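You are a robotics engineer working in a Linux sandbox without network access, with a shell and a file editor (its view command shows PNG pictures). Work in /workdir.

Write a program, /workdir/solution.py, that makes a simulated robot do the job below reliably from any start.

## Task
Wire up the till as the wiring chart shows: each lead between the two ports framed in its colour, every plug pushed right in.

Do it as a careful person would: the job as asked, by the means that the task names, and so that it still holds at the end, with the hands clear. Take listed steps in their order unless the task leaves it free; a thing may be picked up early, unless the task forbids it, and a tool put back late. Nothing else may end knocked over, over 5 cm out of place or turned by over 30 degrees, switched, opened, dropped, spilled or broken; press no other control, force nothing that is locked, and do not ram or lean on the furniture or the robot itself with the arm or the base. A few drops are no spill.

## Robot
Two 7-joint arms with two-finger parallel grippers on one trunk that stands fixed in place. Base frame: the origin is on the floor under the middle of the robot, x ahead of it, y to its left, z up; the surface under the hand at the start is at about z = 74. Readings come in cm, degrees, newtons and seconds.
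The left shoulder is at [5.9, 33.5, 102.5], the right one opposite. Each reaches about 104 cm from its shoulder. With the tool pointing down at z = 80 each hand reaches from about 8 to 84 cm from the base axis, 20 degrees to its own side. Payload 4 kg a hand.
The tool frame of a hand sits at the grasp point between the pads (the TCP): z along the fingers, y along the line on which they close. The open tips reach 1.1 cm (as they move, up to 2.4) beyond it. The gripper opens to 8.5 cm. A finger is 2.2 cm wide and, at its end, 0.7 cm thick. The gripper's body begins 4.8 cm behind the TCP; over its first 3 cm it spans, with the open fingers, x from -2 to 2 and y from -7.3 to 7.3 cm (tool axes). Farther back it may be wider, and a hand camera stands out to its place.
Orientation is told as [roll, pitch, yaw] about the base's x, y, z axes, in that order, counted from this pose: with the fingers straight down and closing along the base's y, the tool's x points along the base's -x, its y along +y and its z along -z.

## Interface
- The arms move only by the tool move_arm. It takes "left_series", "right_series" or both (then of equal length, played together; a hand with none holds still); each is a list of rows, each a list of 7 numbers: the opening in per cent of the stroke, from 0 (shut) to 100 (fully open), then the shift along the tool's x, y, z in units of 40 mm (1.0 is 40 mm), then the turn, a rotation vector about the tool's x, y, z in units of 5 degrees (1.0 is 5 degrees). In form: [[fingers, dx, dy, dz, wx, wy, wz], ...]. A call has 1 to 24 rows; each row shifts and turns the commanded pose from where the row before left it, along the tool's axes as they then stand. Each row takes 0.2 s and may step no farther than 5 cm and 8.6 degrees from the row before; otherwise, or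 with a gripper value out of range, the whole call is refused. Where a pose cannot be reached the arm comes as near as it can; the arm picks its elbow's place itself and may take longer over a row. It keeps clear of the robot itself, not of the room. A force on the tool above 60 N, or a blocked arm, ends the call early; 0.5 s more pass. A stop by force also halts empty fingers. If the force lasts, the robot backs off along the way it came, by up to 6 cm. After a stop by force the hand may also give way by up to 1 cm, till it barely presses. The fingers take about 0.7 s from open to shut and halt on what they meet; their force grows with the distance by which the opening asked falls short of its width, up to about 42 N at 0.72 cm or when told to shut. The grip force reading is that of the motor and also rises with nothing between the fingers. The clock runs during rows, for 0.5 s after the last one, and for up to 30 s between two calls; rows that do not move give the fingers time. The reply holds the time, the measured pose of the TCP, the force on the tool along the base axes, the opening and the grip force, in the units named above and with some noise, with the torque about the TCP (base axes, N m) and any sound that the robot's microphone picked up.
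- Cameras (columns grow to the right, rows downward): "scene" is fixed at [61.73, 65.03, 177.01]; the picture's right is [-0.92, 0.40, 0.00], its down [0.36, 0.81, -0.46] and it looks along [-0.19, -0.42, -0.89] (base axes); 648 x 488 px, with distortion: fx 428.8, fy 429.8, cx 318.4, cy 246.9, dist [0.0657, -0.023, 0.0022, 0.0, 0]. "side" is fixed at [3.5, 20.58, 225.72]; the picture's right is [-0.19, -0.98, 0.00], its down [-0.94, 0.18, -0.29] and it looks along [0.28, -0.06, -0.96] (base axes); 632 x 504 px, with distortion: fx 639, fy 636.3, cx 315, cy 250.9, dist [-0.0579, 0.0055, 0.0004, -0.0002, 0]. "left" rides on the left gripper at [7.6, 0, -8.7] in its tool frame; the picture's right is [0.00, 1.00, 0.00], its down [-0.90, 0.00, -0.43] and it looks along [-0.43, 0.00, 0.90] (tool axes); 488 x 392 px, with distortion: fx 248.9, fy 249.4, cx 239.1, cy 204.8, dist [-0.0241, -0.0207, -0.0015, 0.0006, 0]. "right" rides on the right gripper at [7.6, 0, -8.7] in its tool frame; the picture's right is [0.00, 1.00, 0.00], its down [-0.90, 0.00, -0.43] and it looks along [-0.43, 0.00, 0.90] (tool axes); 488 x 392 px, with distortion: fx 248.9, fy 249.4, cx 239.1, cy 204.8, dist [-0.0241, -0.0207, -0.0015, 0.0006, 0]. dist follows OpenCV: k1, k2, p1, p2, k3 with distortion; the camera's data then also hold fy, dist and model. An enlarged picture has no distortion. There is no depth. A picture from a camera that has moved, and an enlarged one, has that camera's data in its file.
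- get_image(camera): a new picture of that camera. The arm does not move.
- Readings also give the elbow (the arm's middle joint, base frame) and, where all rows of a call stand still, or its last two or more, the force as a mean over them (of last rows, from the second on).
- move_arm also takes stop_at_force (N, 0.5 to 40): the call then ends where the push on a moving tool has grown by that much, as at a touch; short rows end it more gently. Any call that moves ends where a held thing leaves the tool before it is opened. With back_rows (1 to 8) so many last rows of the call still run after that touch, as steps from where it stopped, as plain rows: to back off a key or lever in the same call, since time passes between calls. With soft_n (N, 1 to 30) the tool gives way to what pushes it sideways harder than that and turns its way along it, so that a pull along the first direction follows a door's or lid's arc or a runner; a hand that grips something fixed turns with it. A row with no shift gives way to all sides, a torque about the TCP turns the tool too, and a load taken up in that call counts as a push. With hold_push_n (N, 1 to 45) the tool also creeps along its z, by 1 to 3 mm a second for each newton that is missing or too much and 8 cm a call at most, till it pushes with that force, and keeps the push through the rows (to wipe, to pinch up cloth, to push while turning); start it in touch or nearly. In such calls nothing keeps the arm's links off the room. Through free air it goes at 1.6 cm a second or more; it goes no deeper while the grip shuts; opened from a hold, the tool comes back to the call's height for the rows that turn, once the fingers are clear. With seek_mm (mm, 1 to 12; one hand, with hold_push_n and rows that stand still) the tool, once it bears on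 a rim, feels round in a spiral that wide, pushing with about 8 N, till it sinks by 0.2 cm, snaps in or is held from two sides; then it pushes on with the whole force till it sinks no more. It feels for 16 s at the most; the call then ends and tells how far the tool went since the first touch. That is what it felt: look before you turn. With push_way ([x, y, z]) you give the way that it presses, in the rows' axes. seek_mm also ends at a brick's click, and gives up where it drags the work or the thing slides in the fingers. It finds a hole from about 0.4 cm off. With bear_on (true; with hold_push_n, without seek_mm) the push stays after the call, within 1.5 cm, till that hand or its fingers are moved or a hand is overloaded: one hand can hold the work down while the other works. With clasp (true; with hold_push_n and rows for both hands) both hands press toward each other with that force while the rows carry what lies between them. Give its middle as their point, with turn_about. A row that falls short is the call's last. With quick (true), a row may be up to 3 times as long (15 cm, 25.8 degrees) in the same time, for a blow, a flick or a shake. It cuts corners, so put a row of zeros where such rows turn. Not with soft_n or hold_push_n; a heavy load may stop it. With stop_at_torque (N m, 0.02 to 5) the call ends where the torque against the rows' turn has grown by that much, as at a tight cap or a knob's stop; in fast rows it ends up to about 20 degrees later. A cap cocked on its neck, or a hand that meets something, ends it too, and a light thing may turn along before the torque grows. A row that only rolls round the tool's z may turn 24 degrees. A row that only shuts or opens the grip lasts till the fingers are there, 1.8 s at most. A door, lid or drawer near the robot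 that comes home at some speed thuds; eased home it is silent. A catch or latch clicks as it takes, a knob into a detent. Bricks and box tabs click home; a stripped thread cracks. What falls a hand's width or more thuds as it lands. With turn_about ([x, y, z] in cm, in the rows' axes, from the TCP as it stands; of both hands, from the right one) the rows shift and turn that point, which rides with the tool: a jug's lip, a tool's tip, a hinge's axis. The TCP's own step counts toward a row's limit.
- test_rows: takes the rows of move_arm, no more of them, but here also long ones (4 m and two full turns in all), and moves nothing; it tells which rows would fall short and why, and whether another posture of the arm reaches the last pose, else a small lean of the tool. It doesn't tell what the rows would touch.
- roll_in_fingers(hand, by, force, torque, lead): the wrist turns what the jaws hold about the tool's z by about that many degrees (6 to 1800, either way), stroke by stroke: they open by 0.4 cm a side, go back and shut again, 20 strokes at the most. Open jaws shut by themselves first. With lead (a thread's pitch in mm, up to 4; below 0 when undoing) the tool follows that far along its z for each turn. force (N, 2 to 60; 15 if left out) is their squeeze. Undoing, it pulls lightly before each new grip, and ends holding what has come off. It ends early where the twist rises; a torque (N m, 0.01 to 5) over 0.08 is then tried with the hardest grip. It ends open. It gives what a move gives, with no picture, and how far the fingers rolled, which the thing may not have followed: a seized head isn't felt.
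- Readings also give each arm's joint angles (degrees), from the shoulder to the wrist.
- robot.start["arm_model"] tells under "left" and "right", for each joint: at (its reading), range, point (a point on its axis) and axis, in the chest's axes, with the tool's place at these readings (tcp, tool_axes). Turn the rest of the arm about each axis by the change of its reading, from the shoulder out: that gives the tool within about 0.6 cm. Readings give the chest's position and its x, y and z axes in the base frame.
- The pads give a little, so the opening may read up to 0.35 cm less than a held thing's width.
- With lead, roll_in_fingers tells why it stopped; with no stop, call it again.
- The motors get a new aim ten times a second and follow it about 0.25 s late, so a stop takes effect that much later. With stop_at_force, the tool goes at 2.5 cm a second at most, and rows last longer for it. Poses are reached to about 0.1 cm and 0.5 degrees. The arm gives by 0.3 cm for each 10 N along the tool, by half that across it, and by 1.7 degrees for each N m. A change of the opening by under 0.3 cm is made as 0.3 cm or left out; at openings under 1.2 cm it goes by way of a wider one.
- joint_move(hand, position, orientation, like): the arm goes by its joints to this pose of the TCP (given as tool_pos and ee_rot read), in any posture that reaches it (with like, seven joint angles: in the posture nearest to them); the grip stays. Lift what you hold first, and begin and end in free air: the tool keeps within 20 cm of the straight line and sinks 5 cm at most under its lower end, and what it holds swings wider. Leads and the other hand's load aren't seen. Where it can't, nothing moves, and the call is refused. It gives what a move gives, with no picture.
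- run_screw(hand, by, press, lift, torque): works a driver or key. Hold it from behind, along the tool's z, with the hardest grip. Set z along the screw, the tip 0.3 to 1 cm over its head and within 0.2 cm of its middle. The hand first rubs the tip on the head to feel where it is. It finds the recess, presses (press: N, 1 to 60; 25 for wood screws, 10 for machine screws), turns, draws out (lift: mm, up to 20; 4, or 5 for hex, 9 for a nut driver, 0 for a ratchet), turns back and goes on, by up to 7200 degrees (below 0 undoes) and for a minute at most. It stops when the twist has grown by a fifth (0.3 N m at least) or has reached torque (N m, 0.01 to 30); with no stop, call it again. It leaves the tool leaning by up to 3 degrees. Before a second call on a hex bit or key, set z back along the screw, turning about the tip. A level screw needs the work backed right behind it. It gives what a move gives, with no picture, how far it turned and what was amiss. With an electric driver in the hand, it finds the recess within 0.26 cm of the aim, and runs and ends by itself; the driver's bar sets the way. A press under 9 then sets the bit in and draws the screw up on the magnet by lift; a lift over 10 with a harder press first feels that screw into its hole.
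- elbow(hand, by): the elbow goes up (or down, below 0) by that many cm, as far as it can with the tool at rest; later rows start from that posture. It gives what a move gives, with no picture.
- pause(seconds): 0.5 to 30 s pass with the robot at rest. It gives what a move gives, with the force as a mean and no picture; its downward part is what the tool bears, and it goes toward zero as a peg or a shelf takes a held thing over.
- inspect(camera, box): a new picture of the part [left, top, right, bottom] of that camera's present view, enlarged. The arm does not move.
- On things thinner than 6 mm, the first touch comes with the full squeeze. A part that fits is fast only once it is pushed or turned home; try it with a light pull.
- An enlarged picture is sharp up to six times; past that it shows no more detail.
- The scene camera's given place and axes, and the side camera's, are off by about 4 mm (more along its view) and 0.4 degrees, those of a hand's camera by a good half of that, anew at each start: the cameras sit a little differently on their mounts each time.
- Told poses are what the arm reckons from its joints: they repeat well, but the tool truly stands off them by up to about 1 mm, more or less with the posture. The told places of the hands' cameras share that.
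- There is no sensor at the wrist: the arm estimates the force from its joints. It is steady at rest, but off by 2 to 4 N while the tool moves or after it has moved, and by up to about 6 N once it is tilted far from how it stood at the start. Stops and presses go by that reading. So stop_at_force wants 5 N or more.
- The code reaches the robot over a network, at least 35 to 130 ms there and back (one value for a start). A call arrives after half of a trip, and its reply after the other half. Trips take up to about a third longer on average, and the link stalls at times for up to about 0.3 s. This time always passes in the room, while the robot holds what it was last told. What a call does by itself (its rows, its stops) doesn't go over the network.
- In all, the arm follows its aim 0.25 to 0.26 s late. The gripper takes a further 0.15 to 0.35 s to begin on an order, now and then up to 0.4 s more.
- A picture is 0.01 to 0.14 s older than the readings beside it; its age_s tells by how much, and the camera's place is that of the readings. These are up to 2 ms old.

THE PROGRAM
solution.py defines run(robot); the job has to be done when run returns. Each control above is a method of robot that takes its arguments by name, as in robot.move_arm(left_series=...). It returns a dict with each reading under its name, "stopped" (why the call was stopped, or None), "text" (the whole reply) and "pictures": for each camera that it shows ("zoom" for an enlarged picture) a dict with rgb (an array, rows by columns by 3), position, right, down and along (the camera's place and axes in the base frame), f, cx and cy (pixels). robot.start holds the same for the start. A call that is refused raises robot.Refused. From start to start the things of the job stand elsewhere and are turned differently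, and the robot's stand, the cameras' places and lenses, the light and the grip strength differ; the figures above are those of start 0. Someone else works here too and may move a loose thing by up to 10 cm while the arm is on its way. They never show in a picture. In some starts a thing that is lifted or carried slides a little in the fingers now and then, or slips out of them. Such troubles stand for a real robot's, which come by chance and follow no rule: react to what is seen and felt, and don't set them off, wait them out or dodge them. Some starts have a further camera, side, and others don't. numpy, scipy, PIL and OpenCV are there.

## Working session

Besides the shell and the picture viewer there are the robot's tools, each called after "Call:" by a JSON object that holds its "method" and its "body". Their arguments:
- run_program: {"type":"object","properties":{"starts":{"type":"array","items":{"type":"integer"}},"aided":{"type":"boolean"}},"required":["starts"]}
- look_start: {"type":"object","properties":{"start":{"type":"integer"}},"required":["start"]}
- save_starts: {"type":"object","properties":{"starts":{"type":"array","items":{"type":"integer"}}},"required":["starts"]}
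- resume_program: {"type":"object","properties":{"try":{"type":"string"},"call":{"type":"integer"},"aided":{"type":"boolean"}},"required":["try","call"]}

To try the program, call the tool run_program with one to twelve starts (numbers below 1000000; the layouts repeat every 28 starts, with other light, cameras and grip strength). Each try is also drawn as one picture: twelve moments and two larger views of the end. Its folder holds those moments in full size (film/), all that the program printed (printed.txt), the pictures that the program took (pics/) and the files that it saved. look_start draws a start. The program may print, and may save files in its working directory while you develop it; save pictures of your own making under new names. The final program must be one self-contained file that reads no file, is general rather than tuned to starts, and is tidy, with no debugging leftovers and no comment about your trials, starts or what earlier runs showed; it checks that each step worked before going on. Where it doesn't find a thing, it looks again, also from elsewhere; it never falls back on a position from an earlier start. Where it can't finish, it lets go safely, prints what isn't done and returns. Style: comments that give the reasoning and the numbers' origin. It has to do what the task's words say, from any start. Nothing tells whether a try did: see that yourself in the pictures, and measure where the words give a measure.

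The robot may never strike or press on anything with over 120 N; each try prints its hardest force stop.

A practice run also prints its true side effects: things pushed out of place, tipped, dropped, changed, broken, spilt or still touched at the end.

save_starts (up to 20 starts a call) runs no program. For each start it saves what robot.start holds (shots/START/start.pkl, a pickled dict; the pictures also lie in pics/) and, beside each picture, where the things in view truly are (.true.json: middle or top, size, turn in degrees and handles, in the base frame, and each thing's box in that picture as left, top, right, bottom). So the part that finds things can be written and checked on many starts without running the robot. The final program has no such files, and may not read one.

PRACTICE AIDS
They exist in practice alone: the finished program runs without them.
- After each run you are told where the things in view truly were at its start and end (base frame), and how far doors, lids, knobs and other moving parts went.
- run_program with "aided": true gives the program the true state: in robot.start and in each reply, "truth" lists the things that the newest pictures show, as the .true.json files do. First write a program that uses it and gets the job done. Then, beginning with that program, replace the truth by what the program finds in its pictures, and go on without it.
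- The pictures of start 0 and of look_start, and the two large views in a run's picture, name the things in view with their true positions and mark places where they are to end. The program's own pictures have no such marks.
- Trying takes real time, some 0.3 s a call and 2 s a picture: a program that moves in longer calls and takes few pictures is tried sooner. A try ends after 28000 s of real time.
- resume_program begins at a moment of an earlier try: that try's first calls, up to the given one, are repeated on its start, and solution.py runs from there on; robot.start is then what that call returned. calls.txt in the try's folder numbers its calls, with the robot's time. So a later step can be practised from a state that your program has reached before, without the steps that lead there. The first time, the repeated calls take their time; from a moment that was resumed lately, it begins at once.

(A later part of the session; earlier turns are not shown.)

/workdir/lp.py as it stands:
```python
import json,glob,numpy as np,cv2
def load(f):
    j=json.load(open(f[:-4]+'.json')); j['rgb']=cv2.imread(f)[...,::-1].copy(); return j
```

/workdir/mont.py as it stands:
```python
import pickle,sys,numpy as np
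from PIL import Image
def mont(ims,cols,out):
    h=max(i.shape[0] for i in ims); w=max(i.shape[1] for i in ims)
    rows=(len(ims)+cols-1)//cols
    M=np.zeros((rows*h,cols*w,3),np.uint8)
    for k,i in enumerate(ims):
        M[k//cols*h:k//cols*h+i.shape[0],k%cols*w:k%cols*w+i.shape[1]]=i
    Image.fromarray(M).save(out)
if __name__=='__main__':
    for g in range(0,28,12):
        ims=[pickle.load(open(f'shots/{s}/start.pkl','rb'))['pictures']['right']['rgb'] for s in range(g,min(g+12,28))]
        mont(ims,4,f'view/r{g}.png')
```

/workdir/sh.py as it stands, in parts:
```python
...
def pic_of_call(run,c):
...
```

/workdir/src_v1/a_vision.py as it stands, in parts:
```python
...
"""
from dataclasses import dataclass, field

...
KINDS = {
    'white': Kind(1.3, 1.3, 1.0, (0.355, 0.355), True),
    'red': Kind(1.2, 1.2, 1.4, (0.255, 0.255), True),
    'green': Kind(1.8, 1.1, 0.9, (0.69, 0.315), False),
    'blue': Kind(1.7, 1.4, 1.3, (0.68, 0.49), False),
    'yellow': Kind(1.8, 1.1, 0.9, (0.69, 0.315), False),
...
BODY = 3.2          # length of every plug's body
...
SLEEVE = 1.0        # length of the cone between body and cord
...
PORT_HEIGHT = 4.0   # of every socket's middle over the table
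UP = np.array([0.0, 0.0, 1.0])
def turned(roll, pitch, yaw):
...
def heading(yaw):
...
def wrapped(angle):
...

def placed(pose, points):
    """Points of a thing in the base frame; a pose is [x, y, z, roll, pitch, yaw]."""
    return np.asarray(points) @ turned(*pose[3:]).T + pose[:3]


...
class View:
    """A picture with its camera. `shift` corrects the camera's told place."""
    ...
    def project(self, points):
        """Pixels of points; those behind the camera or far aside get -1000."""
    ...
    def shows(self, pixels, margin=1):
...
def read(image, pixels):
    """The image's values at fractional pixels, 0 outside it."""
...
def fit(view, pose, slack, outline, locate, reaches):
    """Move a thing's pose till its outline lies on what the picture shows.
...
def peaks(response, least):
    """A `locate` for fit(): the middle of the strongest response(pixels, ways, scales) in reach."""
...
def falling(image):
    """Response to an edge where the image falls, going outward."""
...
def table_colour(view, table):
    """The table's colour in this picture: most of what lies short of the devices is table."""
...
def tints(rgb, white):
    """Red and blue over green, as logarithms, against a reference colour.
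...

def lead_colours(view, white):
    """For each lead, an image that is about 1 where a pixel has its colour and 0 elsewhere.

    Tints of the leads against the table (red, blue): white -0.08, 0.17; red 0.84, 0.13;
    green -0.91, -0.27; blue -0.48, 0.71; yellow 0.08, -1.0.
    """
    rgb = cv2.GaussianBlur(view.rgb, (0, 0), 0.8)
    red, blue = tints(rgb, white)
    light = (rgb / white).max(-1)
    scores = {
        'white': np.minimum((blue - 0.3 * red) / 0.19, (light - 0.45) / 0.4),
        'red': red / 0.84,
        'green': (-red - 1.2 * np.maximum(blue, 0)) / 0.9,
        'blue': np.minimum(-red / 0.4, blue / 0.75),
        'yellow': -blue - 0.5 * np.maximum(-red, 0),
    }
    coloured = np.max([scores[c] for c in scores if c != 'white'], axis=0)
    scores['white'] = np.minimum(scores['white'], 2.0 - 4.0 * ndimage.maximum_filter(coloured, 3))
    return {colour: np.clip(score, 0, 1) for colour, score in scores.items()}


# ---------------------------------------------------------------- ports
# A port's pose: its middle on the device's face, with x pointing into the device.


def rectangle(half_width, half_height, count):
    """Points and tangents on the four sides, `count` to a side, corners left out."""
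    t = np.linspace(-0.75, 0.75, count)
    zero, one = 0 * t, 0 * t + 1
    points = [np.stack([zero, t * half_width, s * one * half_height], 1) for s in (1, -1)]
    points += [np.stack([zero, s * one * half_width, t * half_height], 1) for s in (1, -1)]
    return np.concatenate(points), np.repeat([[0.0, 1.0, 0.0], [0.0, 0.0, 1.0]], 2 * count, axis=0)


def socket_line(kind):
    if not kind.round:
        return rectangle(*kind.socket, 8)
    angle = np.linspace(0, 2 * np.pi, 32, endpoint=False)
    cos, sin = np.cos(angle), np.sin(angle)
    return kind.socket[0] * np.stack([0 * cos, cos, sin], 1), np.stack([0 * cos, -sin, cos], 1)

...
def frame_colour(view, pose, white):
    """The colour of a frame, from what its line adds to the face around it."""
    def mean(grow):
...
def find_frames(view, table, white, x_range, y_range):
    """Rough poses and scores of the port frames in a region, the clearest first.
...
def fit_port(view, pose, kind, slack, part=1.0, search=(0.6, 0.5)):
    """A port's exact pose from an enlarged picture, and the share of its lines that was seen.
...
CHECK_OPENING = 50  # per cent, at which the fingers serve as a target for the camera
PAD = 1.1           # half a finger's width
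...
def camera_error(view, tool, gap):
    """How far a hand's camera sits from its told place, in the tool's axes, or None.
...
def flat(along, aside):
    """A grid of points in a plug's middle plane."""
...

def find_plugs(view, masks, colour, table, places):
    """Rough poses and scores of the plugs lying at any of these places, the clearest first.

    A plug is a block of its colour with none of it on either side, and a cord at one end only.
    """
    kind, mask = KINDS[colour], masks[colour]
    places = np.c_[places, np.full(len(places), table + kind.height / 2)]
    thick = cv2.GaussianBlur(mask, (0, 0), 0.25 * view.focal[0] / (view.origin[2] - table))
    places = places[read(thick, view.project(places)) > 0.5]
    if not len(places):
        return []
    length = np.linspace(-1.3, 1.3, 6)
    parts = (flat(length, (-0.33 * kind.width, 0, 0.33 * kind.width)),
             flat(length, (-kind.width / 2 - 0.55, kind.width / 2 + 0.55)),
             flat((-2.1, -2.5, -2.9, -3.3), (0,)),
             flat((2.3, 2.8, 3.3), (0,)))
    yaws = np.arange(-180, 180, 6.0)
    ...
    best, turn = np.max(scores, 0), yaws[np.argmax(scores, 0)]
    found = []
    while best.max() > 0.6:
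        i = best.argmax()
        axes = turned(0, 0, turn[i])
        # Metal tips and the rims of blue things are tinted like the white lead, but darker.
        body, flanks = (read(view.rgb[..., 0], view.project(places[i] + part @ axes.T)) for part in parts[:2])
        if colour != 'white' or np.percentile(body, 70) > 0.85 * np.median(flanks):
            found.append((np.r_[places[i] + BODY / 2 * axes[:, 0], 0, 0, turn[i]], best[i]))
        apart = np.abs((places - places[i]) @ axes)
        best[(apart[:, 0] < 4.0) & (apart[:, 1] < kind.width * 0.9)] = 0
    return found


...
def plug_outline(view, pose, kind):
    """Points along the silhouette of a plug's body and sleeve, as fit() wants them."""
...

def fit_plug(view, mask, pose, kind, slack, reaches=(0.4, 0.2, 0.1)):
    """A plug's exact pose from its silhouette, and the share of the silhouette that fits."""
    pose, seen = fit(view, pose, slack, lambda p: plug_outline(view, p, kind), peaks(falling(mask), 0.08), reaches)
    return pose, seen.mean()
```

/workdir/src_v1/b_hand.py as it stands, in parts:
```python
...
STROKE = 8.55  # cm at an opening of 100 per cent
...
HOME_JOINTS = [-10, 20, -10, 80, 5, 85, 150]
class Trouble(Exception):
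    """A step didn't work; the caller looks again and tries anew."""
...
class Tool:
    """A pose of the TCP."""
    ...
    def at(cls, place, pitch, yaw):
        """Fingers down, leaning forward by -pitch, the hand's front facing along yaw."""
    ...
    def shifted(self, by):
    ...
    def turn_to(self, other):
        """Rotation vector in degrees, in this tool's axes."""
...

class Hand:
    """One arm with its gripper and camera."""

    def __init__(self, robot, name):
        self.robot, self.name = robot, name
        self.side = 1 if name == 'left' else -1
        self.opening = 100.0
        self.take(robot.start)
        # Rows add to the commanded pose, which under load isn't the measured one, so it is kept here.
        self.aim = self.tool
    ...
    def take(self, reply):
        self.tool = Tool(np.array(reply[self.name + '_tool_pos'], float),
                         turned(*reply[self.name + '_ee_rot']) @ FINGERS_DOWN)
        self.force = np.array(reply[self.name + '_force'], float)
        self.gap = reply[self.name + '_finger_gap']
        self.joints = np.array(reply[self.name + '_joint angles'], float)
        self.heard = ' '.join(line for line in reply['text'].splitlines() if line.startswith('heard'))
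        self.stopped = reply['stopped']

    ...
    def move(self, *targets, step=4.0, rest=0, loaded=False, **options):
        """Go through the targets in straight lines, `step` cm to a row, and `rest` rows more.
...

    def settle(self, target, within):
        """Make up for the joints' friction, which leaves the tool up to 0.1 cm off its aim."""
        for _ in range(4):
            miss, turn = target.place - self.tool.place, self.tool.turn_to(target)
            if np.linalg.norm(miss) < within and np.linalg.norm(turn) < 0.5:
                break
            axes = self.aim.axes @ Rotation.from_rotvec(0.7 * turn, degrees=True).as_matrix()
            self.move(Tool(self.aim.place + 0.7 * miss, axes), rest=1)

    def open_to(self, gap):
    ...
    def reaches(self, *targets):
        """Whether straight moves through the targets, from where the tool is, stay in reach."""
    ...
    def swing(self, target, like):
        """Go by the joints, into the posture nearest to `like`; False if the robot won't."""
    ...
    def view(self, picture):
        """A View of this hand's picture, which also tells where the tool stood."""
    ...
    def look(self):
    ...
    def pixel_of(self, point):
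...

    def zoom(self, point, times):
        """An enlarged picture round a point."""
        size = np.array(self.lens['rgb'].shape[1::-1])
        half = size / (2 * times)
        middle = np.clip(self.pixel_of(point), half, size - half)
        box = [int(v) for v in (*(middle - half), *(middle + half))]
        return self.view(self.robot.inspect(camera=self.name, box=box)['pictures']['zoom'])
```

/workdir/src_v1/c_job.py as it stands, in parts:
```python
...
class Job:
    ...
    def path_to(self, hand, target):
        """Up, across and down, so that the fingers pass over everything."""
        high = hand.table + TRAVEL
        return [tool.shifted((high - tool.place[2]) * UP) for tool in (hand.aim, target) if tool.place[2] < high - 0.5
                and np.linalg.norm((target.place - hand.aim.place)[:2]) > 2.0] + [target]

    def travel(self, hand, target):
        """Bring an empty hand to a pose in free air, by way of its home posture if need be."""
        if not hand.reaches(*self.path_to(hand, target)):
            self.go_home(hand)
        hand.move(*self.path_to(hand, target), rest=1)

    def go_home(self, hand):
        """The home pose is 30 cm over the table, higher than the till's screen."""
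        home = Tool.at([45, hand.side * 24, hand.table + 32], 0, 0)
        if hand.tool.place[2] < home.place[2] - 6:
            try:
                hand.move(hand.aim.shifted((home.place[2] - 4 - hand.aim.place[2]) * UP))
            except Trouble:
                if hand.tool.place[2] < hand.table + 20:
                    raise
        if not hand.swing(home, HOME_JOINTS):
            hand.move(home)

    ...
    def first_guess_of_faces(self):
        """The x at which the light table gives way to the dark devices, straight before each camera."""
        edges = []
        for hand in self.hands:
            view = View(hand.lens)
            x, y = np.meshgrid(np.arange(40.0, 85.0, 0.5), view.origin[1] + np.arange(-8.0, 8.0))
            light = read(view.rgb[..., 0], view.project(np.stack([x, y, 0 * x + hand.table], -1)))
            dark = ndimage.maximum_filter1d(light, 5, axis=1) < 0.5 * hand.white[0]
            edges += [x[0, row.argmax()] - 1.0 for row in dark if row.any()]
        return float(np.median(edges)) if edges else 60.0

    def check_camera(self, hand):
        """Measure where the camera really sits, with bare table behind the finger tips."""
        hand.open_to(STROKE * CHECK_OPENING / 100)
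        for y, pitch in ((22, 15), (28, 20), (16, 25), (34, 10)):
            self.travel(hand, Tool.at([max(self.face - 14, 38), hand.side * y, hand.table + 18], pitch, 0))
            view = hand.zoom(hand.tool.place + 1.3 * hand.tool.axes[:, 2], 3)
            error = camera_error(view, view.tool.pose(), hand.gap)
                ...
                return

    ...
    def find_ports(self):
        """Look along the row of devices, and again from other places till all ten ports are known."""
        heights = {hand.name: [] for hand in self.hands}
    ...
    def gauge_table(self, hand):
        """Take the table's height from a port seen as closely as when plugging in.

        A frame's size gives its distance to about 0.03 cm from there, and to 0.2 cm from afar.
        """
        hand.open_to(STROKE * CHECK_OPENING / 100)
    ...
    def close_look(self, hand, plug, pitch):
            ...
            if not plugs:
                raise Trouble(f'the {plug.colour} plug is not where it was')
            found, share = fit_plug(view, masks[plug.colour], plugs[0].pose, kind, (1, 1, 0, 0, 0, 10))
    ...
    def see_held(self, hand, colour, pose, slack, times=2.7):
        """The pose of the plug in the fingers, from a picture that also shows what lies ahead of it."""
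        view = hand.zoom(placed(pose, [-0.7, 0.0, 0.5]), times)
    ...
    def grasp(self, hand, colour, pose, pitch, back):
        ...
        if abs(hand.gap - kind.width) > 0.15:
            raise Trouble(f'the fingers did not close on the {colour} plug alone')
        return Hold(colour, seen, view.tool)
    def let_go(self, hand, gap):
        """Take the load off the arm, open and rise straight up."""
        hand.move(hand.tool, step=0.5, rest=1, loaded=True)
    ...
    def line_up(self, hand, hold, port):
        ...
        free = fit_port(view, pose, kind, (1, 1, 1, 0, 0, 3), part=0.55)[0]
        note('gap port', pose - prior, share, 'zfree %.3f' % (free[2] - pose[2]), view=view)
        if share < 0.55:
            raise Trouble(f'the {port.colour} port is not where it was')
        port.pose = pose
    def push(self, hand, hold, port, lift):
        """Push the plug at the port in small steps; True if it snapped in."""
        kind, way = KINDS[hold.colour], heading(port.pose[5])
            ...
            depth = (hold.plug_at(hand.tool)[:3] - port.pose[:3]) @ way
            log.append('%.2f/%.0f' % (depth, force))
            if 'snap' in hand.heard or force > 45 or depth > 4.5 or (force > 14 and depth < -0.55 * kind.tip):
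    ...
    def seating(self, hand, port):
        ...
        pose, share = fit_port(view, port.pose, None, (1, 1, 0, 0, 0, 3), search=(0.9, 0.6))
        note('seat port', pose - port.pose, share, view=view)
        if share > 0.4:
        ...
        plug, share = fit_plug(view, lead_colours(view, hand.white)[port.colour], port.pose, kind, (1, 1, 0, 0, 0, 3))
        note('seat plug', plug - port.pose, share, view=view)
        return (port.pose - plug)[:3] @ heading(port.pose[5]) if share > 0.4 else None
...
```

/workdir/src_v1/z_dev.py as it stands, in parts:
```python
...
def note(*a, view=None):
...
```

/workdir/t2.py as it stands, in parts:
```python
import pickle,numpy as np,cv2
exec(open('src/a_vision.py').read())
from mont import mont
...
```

```bash
cd /workdir; python - <<'E'
import re
s=open('src/a_vision.py').read()
a=s.index('def lead_colours'); b=s.index('# ---------------------------------------------------------------- ports')
s=s[:a]+'''def lead_colours(view, white):
    """For each lead, an image that is about 1 where a pixel has its colour and 0 elsewhere.

    Tints of the leads against the table (red, blue): white -0.08, 0.17; red 0.84, 0.13;
    green -0.91, -0.27; blue -0.48, 0.71; yellow 0.08, -1.0.
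    """
    rgb = cv2.GaussianBlur(view.rgb, (0, 0), 0.8)
    # The lamp's sheen tints the table a third as much as the white lead, so each pixel is set
    # against the bare table around it; `white` stands in where there is none.
    bare = ((np.hypot(*tints(rgb, white)) < 0.11) & ((rgb / white).max(-1) > 0.55)).astype(np.float32)[..., None]
    white = (cv2.blur(rgb * bare, (61, 61)) + 0.02 * white) / (cv2.blur(bare, (61, 61))[..., None] + 0.02)
    red, blue = tints(rgb, white)
    light = (rgb / white).max(-1)
    scores = {
        'white': np.minimum((blue - 0.3 * red) / 0.19, (light - 0.45) / 0.4),
        'red': red / 0.84,
        'green': (-red - 1.2 * np.maximum(blue, 0)) / 0.9,
        'blue': np.minimum(-red / 0.4, blue / 0.75),
        'yellow': -blue - 0.5 * np.maximum(-red, 0),
    }
    coloured = np.max([scores[c] for c in scores if c != 'white'], axis=0)
    scores['white'] = np.minimum(scores['white'], 2.0 - 4.0 * ndimage.maximum_filter(coloured, 3))
    return {colour: np.clip(score, 0, 1).astype(np.float32) for colour, score in scores.items()}


class Sight:
    """A hand's picture, sorted into the leads' colours."""

    def __init__(self, view, white):
        self.view, self.masks = view, lead_colours(view, white)

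    def sees(self, points):
        """Whether points are in the picture and above the finger tips, which begin 4 degrees under its axis."""
        local = (points - self.view.origin) @ self.view.axes.T
        return self.view.shows(self.view.project(points), 3) & (local[..., 1] < 0.07 * local[..., 2])

    def amount(self, colours, points):
        """How strongly any of these colours shows at each point."""
        pixels = self.view.project(points)
        return np.max([read(self.masks[colour], pixels) for colour in colours], axis=0)


def other_than(*colours):
    return [colour for colour in KINDS if colour not in colours]


'''+s[b:]
a=s.index('def find_plugs'); b=s.index('    kind, mask = KINDS[colour], masks[colour]')
s=s[:a]+s[a:].replace('def find_plugs(view, masks, colour, table, places):','def find_plugs(sight, colour, table, places):').replace('kind, mask = KINDS[colour], masks[colour]','view, kind, mask = sight.view, KINDS[colour], sight.masks[colour]').replace("places = places[read(thick, view.project(places)) > 0.5]","places = places[(read(thick, view.project(places)) > 0.5) & sight.sees(places)]")
s=s.replace('''def fit_plug(view, mask, pose, kind, slack, reaches=(0.4, 0.2, 0.1)):
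    """A plug's exact pose from its silhouette, and the share of the silhouette that fits."""
    pose, seen = fit(view, pose, slack, lambda p: plug_outline(view, p, kind), peaks(falling(mask), 0.08), reaches)
''','''def fit_plug(sight, colour, pose, slack, reaches=(0.4, 0.2, 0.1)):
    """A plug's exact pose from its silhouette, and the share of the silhouette that fits."""
    pose, seen = fit(sight.view, pose, slack, lambda p: plug_outline(sight.view, p, KINDS[colour]),
                     peaks(falling(sight.masks[colour]), 0.08), reaches)
''')
s+='''

# ---------------------------------------------------------------- cords

CORD = 0.4          # its thickness
CORD_LENGTH = 48.0  # from sleeve to sleeve
CORD_STEP = 0.5     # between the points of a traced cord


def trace_cord(sight, colour, plug, table):
    """Points along the cord from a plug's sleeve on, as far as it shows.

    Many guesses creep along at once. Each gains on the lead's colour, holds its own under
    another cord and loses on bare table and in bends.
    """
    bends = np.radians([-16, -9, -4, 0, 4, 9, 16])
    starts = placed(plug, flat([-BODY - SLEEVE], (-0.3, 0, 0.3)))
    paths, angles, scores = starts[:, None], np.full(3, np.radians(plug[5] + 180)), np.zeros(3)
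    best, best_score = paths[1], 0.0
    for length in np.arange(CORD_STEP, CORD_LENGTH, CORD_STEP):
        angle = (angles[:, None] + bends).ravel()
        parent = np.repeat(np.arange(len(paths)), len(bends))
        points = paths[parent, -1] + CORD_STEP * np.stack([np.cos(angle), np.sin(angle), 0 * angle], 1)
        # From a seated plug the cord sinks to the table within 12 cm.
        points[:, 2] = table + CORD / 2 + (plug[2] - table - CORD / 2) * np.cos(np.pi / 2 * min(length / 12, 1)) ** 2
        shown = np.maximum(sight.amount([colour], points) - 0.2, 0.15 * sight.amount(other_than(colour), points) - 0.2)
        score = scores[parent] + np.where(sight.sees(points), shown, -0.2) - np.tile(2 * bends ** 2, len(paths))
        order = np.argsort(-score)
        cells = np.round(np.c_[points[order, :2] / 0.15, angle[order] / 0.1])
        keep = order[np.sort(np.unique(cells, axis=0, return_index=True)[1])][:120]
        paths, angles, scores = np.concatenate([paths[parent[keep]], points[keep, None]], 1), angle[keep], score[keep]
        if scores[0] > best_score:
            best, best_score = paths[0], scores[0]
        elif scores[0] < best_score - 2.5:
            break
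    return best
'''
open('src/a_vision.py','w').write(s)
E
cat > t3.py <<'E'
import pickle,sys,json,glob,numpy as np,cv2,time
exec(open('src/a_vision.py').read())
from mont import mont
from lp import load
from sh import pic_of_call
COL=dict(white=(0,0,0),red=(255,0,255),green=(0,255,255),blue=(255,128,0),yellow=(128,0,255))
ims=[]
for a in sys.argv[1:]:
    if ':' in a:
        r,c,face=a.split(':'); v=View(load(pic_of_call(r,int(c)))); face=float(face)
    else:
        d=pickle.load(open(f'shots/{a[:-1]}/start.pkl','rb')); v=View(d['pictures']['right' if a[-1]=='r' else 'left']); face=66
    t0=time.time(); S=Sight(v,table_colour(v,74))
    places=np.mgrid[face-33:face:0.15,-58:58:0.15].reshape(2,-1).T
    im=cv2.resize(v.rgb[:235].astype(np.uint8),None,fx=1.3,fy=1.3)
    out=[]
    for c in KINDS:
        for pose,score in find_plugs(S,c,74,places)[:2]:
            cord=trace_cord(S,c,pose,74); out.append('%s %.1f %.0f'%(c[0],score,len(cord)*.5))
            for p in v.project(cord)[::2]: cv2.circle(im,(int(p[0]*1.3+.6),int(p[1]*1.3+.6)),1,COL[c],-1)
            cv2.circle(im,tuple(int(x*1.3) for x in v.project(pose[:3])),4,COL[c],1)
    print(a,'%.1fs'%(time.time()-t0),out); ims.append(im)
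mont(ims,3,'view/a.png')
E
python t3.py 2r 2l 12r 12l 14r 21r 25r 5r 11r 012_start10:270:65.5 012_start17:285:61.3 012_start17:348:61.3 012_start5:382:61.3 012_start10:330:65 012_start14:437:71
```

```text
2r 1.4s ['w 1.1 48', 'w 1.0 48', 'r 1.0 47', 'r 1.0 47', 'g 1.0 47', 'g 0.9 47', 'b 0.9 6', 'b 0.8 0', 'y 1.1 45', 'y 1.0 18']
2l 1.3s ['w 1.0 46', 'w 0.9 17', 'r 1.0 47', 'r 1.0 47', 'g 0.9 20', 'g 0.9 10', 'b 1.0 48', 'b 1.0 48', 'y 1.1 46', 'y 1.0 47']
12r 1.3s ['w 1.0 34', 'w 1.0 20', 'r 1.0 48', 'r 0.9 48', 'g 0.9 48', 'g 0.9 48', 'b 0.9 4', 'b 0.8 1', 'y 1.0 24', 'y 0.9 47']
12l 1.2s ['w 1.1 34', 'w 0.8 42', 'r 1.1 48', 'r 1.1 48', 'g 1.0 47', 'g 1.0 47', 'b 1.1 45', 'b 1.0 0', 'y 1.1 46', 'y 1.1 48']
14r 1.7s ['w 1.0 38', 'w 1.0 44', 'r 0.9 44', 'g 0.9 47', 'g 0.8 48', 'b 1.0 4', 'y 1.0 47', 'y 1.0 48']
21r 1.2s ['w 1.1 18', 'w 1.0 48', 'r 1.1 48', 'r 1.1 48', 'g 1.0 48', 'g 0.9 48', 'y 1.2 48', 'y 1.1 48']
25r 1.3s ['w 1.2 48', 'w 1.1 48', 'r 1.1 48', 'r 1.0 48', 'g 0.9 18', 'g 0.8 14', 'y 1.1 48', 'y 1.1 48']
5r 0.9s ['w 1.1 14', 'w 1.1 17', 'r 1.1 15', 'r 1.0 20', 'g 0.9 8', 'g 0.9 8', 'y 1.2 27', 'y 1.0 0']
11r 1.1s ['w 1.2 9', 'w 1.1 12', 'r 1.1 46', 'r 1.1 46', 'g 1.0 15', 'g 1.0 12', 'y 1.2 46', 'y 1.2 46']
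012_start10:270:65.5 0.8s ['w 1.0 0', 'w 1.0 0', 'r 1.0 0', 'r 0.8 48', 'g 0.9 0', 'g 0.8 44', 'y 1.2 47', 'y 0.9 0']
012_start17:285:61.3 0.8s ['w 1.0 0', 'w 0.8 47', 'r 1.0 48', 'r 1.0 0', 'g 1.0 0', 'g 0.9 48', 'b 1.0 0', 'y 0.9 2']
012_start17:348:61.3 0.7s ['w 1.1 0', 'w 1.0 0', 'r 1.0 48', 'r 1.0 0', 'g 1.0 0', 'g 1.0 0', 'b 1.0 0', 'y 1.0 2', 'y 0.6 0']
012_start5:382:61.3 0.6s ['w 1.1 0', 'w 1.0 2', 'r 1.1 48', 'r 1.0 0', 'g 1.0 0', 'g 0.8 48', 'b 1.0 0']
012_start10:330:65 0.4s ['w 1.1 0', 'w 0.8 4', 'r 1.1 0', 'b 0.9 0']
012_start14:437:71 0.8s ['w 1.0 0', 'w 1.0 0', 'r 1.1 46', 'r 0.8 48', 'g 1.1 46', 'b 1.0 4']
```

View /workdir/view/a.png

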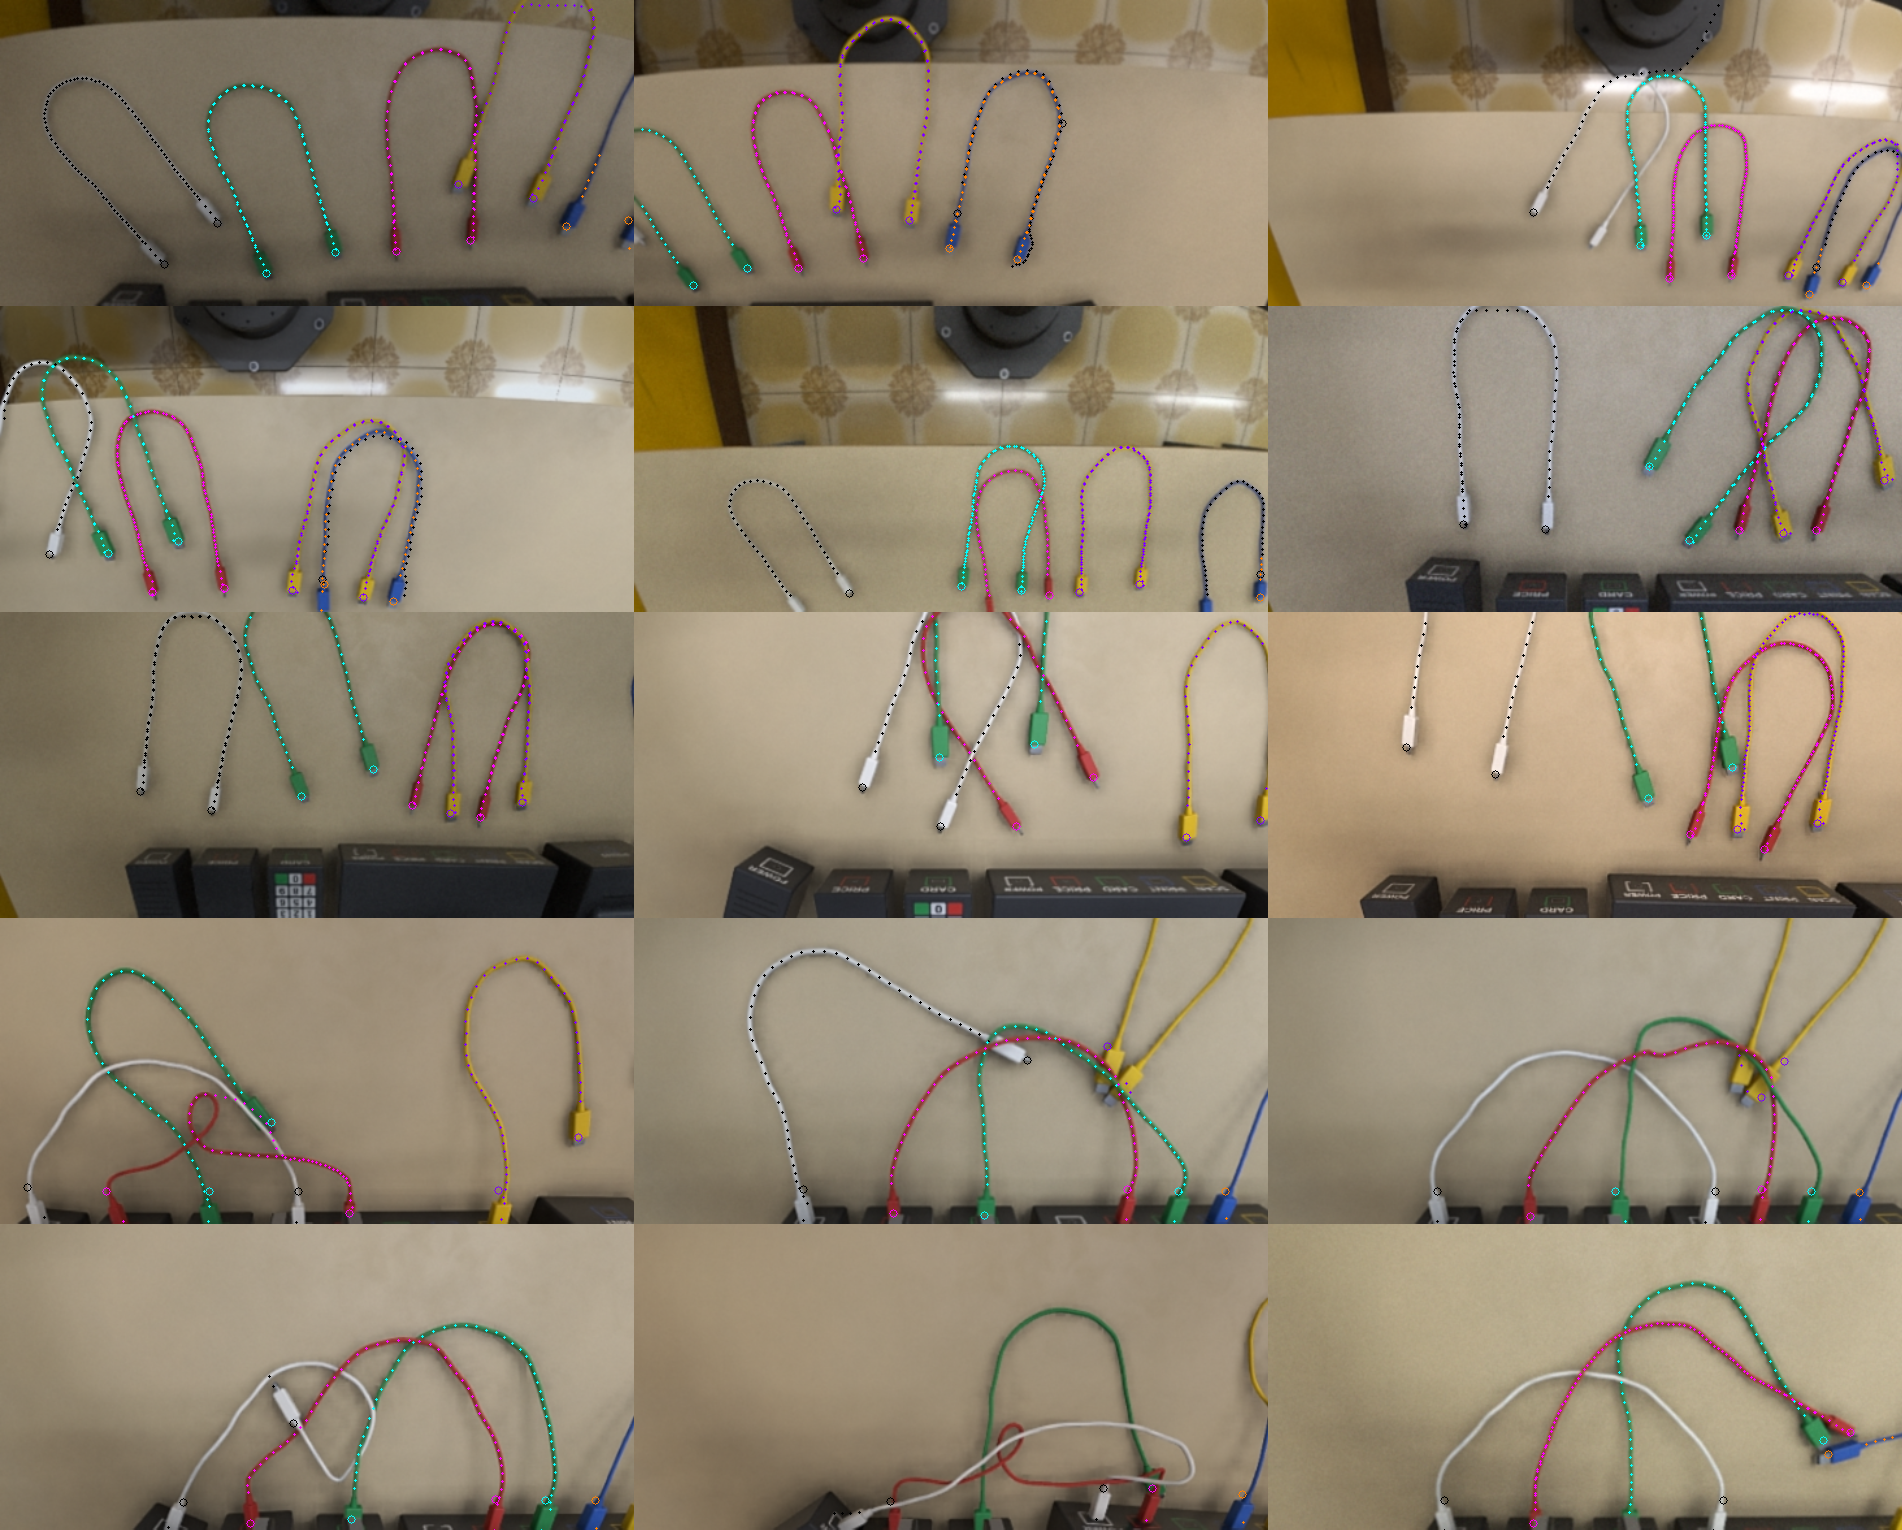

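```bash
cd /workdir; python - <<'E'
s=open('src/a_vision.py').read()
s=s.replace('''def other_than(*colours):''','''class Overview:
    """Several sights, read as one."""

    def __init__(self, sights):
        self.sights = sights

    def sees(self, points):
        return np.any([sight.sees(points) for sight in self.sights], axis=0)

    def amount(self, colours, points):
        return np.max([sight.amount(colours, points) * sight.sees(points) for sight in self.sights], axis=0)


def other_than(*colours):''')
s=s.replace('''def other_than(*colours):
    return [colour for colour in KINDS if colour not in colours]
''','''def other_than(colour):
    """The other leads' colours. A blue lead's blurred rim looks white, so there white is left out."""
    return [other for other in KINDS if other != colour and (colour, other) != ('blue', 'white')]
''')
s=s.replace('''def placed(pose, points):''','''def yaw_of(way):
    return np.degrees(np.arctan2(way[1], way[0]))


def backed(pose, by, up=0.0):
    """The pose drawn back along its own heading, and raised."""
    return pose + np.r_[up * UP - by * heading(pose[5]), 0, 0, 0]


def placed(pose, points):''')
s=s.replace('''def trace_cord(sight, colour, plug, table):''','''def trace_cord(sight, colour, plug, table, most=CORD_LENGTH):''').replace('np.arange(CORD_STEP, CORD_LENGTH, CORD_STEP)','np.arange(CORD_STEP, most, CORD_STEP)')
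s=s.replace('''            found.append((np.r_[places[i] + BODY / 2 * axes[:, 0], 0, 0, turn[i]], best[i]))
''','''            # Where other things lie about the plug, only following the cord tells its front from its rear.
            ways = [backed(np.r_[places[i], 0, 0, wrapped(turn[i] + flip)], -BODY / 2) for flip in (0, 180)]
            cords = [sight.amount([colour], trace_cord(sight, colour, way, table, 5.0)).sum() for way in ways]
            found.append((ways[int(cords[1] > cords[0] + 1.0)], best[i]))
''')
s+='''

def find_cord(sight, colour, pose):
    """The straight piece of cord nearest to a pose on it, or None."""
    piece = flat(np.linspace(-1.5, 1.5, 13), (-0.17, 0, 0.17))
    aside = np.arange(-2.5, 2.5, 0.04)
    shifts = flat([0], aside) @ turned(*pose[3:]).T
    yaws = pose[5] + np.arange(-30, 31, 3)
    scores = np.array([sight.amount([colour], placed(np.r_[pose[:5], yaw], piece) + shifts[:, None]).mean(1)
                       for yaw in yaws])
    scores = ndimage.gaussian_filter(scores, (1, 2)) - 0.05 * np.abs(aside)
    i, j = np.unravel_index(scores.argmax(), scores.shape)
    return np.r_[pose[:3] + shifts[j], 0, 0, yaws[i]] if scores[i, j] > 0.35 else None


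def crowding(sight, colour, pose, back, width, close=False):
    """The share of the fingers' room that other things take up, `back` behind a pose on a lead.

    That room is a strip on each side, as high as a cord may hang, and what lies between them.
    Only a `close` picture, taken along the lead, can tell the lead's own cord from the piece held.
    """
    along = -back + np.arange(-1.3, 1.31, 0.1)
    aside = width / 2 + np.arange(0.1, 1.31, 0.1)
    strips = flat(along, np.r_[aside, -aside])
    room = [strips + height * UP for height in (-0.2, 1.0, 2.2)]
    room.append(flat(along, np.arange(-0.5, 0.51, 0.1) * width) + 0.4 * UP)
    share = np.mean(sight.amount(other_than(colour), placed(pose, np.concatenate(room))) > 0.5)
    if close:
        outer = strips[np.abs(strips[:, 1]) > width / 2 + 0.45]
        share += 0.5 * np.mean(sight.amount([colour], placed(pose, outer)) > 0.5)
    return share


def covered(sight, colour, pose):
    """The share of a plug's top and sleeve that another lead hides."""
    kind = KINDS[colour]
    top = flat(np.arange(0.3 - BODY, -0.3, 0.1), np.linspace(-0.35, 0.35, 9) * kind.width) + kind.height / 2 * UP
    points = placed(pose, np.r_[top, flat(np.arange(-BODY - SLEEVE, -BODY, 0.1), (-0.15, 0, 0.15))])
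    # Sheen can pass for white, so a white cord counts only where the plug's own colour is gone.
    coloured = sight.amount([other for other in other_than(colour) if other != 'white'], points) > 0.5
    white = (sight.amount(['white'], points) > 0.4) & (sight.amount([colour], points) < 0.25)
    return np.mean(coloured | white)
'''
open('src/a_vision.py','w').write(s)

s=open('src/b_hand.py').read()
s=s.replace('''        self.force = np.array(''','''        self.force = np.array(''')
s=s.replace('''    def zoom(self, point, times):
        """An enlarged picture round a point."""
        size = np.array(self.lens['rgb'].shape[1::-1])
        half = size / (2 * times)
        middle = np.clip(self.pixel_of(point), half, size - half)
''','''    def zoom(self, point, times):
        """An enlarged picture round a point, or as nearly so as the camera's view allows."""
        size = np.array(self.lens['rgb'].shape[1::-1])
        half = size / (2 * times)
        middle = np.clip(self.pixel_of(point), half, size - half)
''')
s+='''
    def sight(self, point, times):
        return Sight(self.zoom(point, times), self.white)
'''
s=s.replace('''    def settle(self, target, within):''','''    def feel(self, *targets):
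        """Move, but stop where anything resists with over 8 N.

        The reading jumps by some newtons when the arm moves, so a stop counts only if the force
        is still there at rest.
        """
        before = self.force
        for target in targets:
            for attempt in range(4):
                try:
                    self.move(target, step=2.0, stop_at_force=8.0)
                    break
                except Trouble:
                    note('   feel stop', self.force - before, self.stopped)
                    if 'left the tool' in str(self.stopped) or attempt == 3 or np.linalg.norm(self.force - before) > 6.0:
                        raise

    def settle(self, target, within):''')
s=s.replace('''class Hand:
''','''def hand_outline(gap):
    """Points on the hand's outer edges in the tool's axes, measured in one hand's picture of the other."""
    y = gap / 2
    profile = np.array([[1.1, y + 0.7, 2.4], [1.1, y + 1.3, 1.8], [1.3, y + 1.3, -1.4], [1.4, y + 2.9, -2.0],
                        [1.9, 6.7, -6.8], [3.6, 3.7, -10.0], [3.6, 3.7, -20.0]])
    edge = np.concatenate([np.linspace(a, b, 5) for a, b in zip(profile, profile[1:])])
    fittings = np.array([[-5.2, 1.8, -8.2], [-5.2, 1.8, -11.7], [8.8, 1.5, -8.2], [9.8, 1.5, -10.2]])
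    half = np.r_[edge, edge * [-1, 1, 1], fittings]
    return np.r_[half, half * [1, -1, 1]]


class Hand:
''')
open('src/b_hand.py','w').write(s)
E
cat > src/c_bench.py <<'E'


# ---------------------------------------------------------------- the bench

# Leaning forward, the hand's body and camera keep clear of the devices while the fingers
# still cover most of a plug's side.
PITCH = -12.0
TIP_REACH = 2.46  # of the finger tips beyond the TCP when nearly shut, felt on the table
GRIP_AT = 2.3     # from a plug's front to the middle of the pads
GRIPS = (GRIP_AT, 2.0, 2.6, 1.7)  # and the other places on its body that will do
SPARE = 0.8       # by which the fingers open wider than what they take
TABLE_DEPTH = 34  # before the devices' faces; the edge is some 3 cm farther
CROWDED = 0.015   # a cord right across the fingers' room takes up 0.15 of it


@dataclass(eq=False)
class Port:
    colour: str
    pose: np.ndarray
    seated: bool = False
    lost: bool = False         # it wasn't where it was last seen
    shift_first: bool = False  # its plug couldn't be taken as it lay
    tries: int = 0


@dataclass(eq=False)
class Plug:
    colour: str
    pose: np.ndarray
    score: float
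    cord: np.ndarray = None
    hidden: bool = False  # only its cord was seen


def grip_pose(plug, kind, pitch=PITCH, back=GRIP_AT):
    """The tool's pose for holding a level plug, the tips' lowest corner 0.12 cm short of its underside."""
    lean = np.radians(pitch)
    rise = TIP_REACH * np.cos(lean) + PAD * abs(np.sin(lean)) + 0.12 - kind.height / 2
    return Tool.at(backed(plug, back - rise * np.tan(lean), rise)[:3], pitch, plug[5])


def carried(pose, before, after):
    """Where a thing gets to that rides with the tool."""
    turn = after.axes @ before.axes.T
    angles = Rotation.from_matrix(turn @ turned(*pose[3:])).as_euler('xyz', degrees=True)
    return np.r_[after.place + turn @ (pose[:3] - before.place), angles]


@dataclass
class Hold:
    """A lead in the fingers: its plug's pose, and the tool's at the same moment.

    Held by the cord, the plug is reckoned to lie straight ahead, `slack` cm of cord away.
    """
    colour: str
    plug: np.ndarray
    tool: Tool
    slack: float = 0.0

    def plug_at(self, tool):
        return carried(self.plug, self.tool, tool)

    def tool_for(self, plug):
        turn = turned(*plug[3:]) @ turned(*self.plug[3:]).T
        return Tool(plug[:3] + turn @ (self.tool.place - self.plug[:3]), turn @ self.tool.axes)


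class Bench:
    """What is known of the devices and leads, and the choices that follow from it."""

    def __init__(self, face):
        self.face, self.middle = face, 0.0  # x of the row of ports, and y of its middle
        self.ports = []
        self.plugs = []       # the loose ones
        self.overview = None  # the pictures in which they were found

    def mate(self, port):
        return next((other for other in self.ports if other.colour == port.colour and other is not port), port)

    def face_at(self, y):
        """The x of the nearest device's face."""
        places = np.array([port.pose[:2] for port in self.ports])
        return places[np.abs(np.asarray(y)[..., None] - places[:, 1]).argmin(-1), 0]

    def port_moved(self, port, pose):
        """Note a port's new pose. The till's ports are 5.5 cm apart and move together; others are over 9 apart."""
        device = [port]
        for member in device:
            device += [other for other in self.ports
                       if other not in device and np.linalg.norm(other.pose[:2] - member.pose[:2]) < 6.2]
        old = port.pose
        for member in device:
            member.pose = np.r_[placed(pose, (member.pose[:3] - old[:3]) @ turned(*old[3:])), pose[3:]]
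            member.lost = False

    def has_room(self, tool, gap):
        """Whether the hand can come down to this pose past the devices and the seated plugs.

        Each port stands for a block as wide and high as the printer, which is the largest device;
        the two screens rise to 25 cm, set back from the faces.
        """
        points = tool.place + hand_outline(gap) @ tool.axes.T
        for port in self.ports:
            ahead, aside, up = ((points - port.pose[:3]) @ turned(*port.pose[3:])).T
            top = np.where(ahead > 2.0, 25.0, 12.0) - PORT_HEIGHT
            if np.any((ahead > -0.6) & (np.abs(aside) < 6.5) & (up < top)):
                return False
            if port.seated and np.any((ahead > -BODY - SLEEVE - 2.0) & (np.abs(aside) < 1.4) & (up < 1.3)):
                return False
        return True

    def other_end(self, plug, port):
        """The pose of the lead's other plug, as far as it is known."""
        loose = [other.pose for other in self.plugs if other.colour == plug.colour and other is not plug]
        return loose[0] if loose else self.mate(port).pose

    def hooked(self, plug, port):
        """How far along its cord a plug is caught up with a lead that is wired well to one side, or 0.

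        Leads wired side by side have slack enough to cross anyhow. With 8 cm or more between
        their ports they would pull each other tight, and turn the devices.
        """
        own = (port.pose[1], self.mate(port).pose[1])
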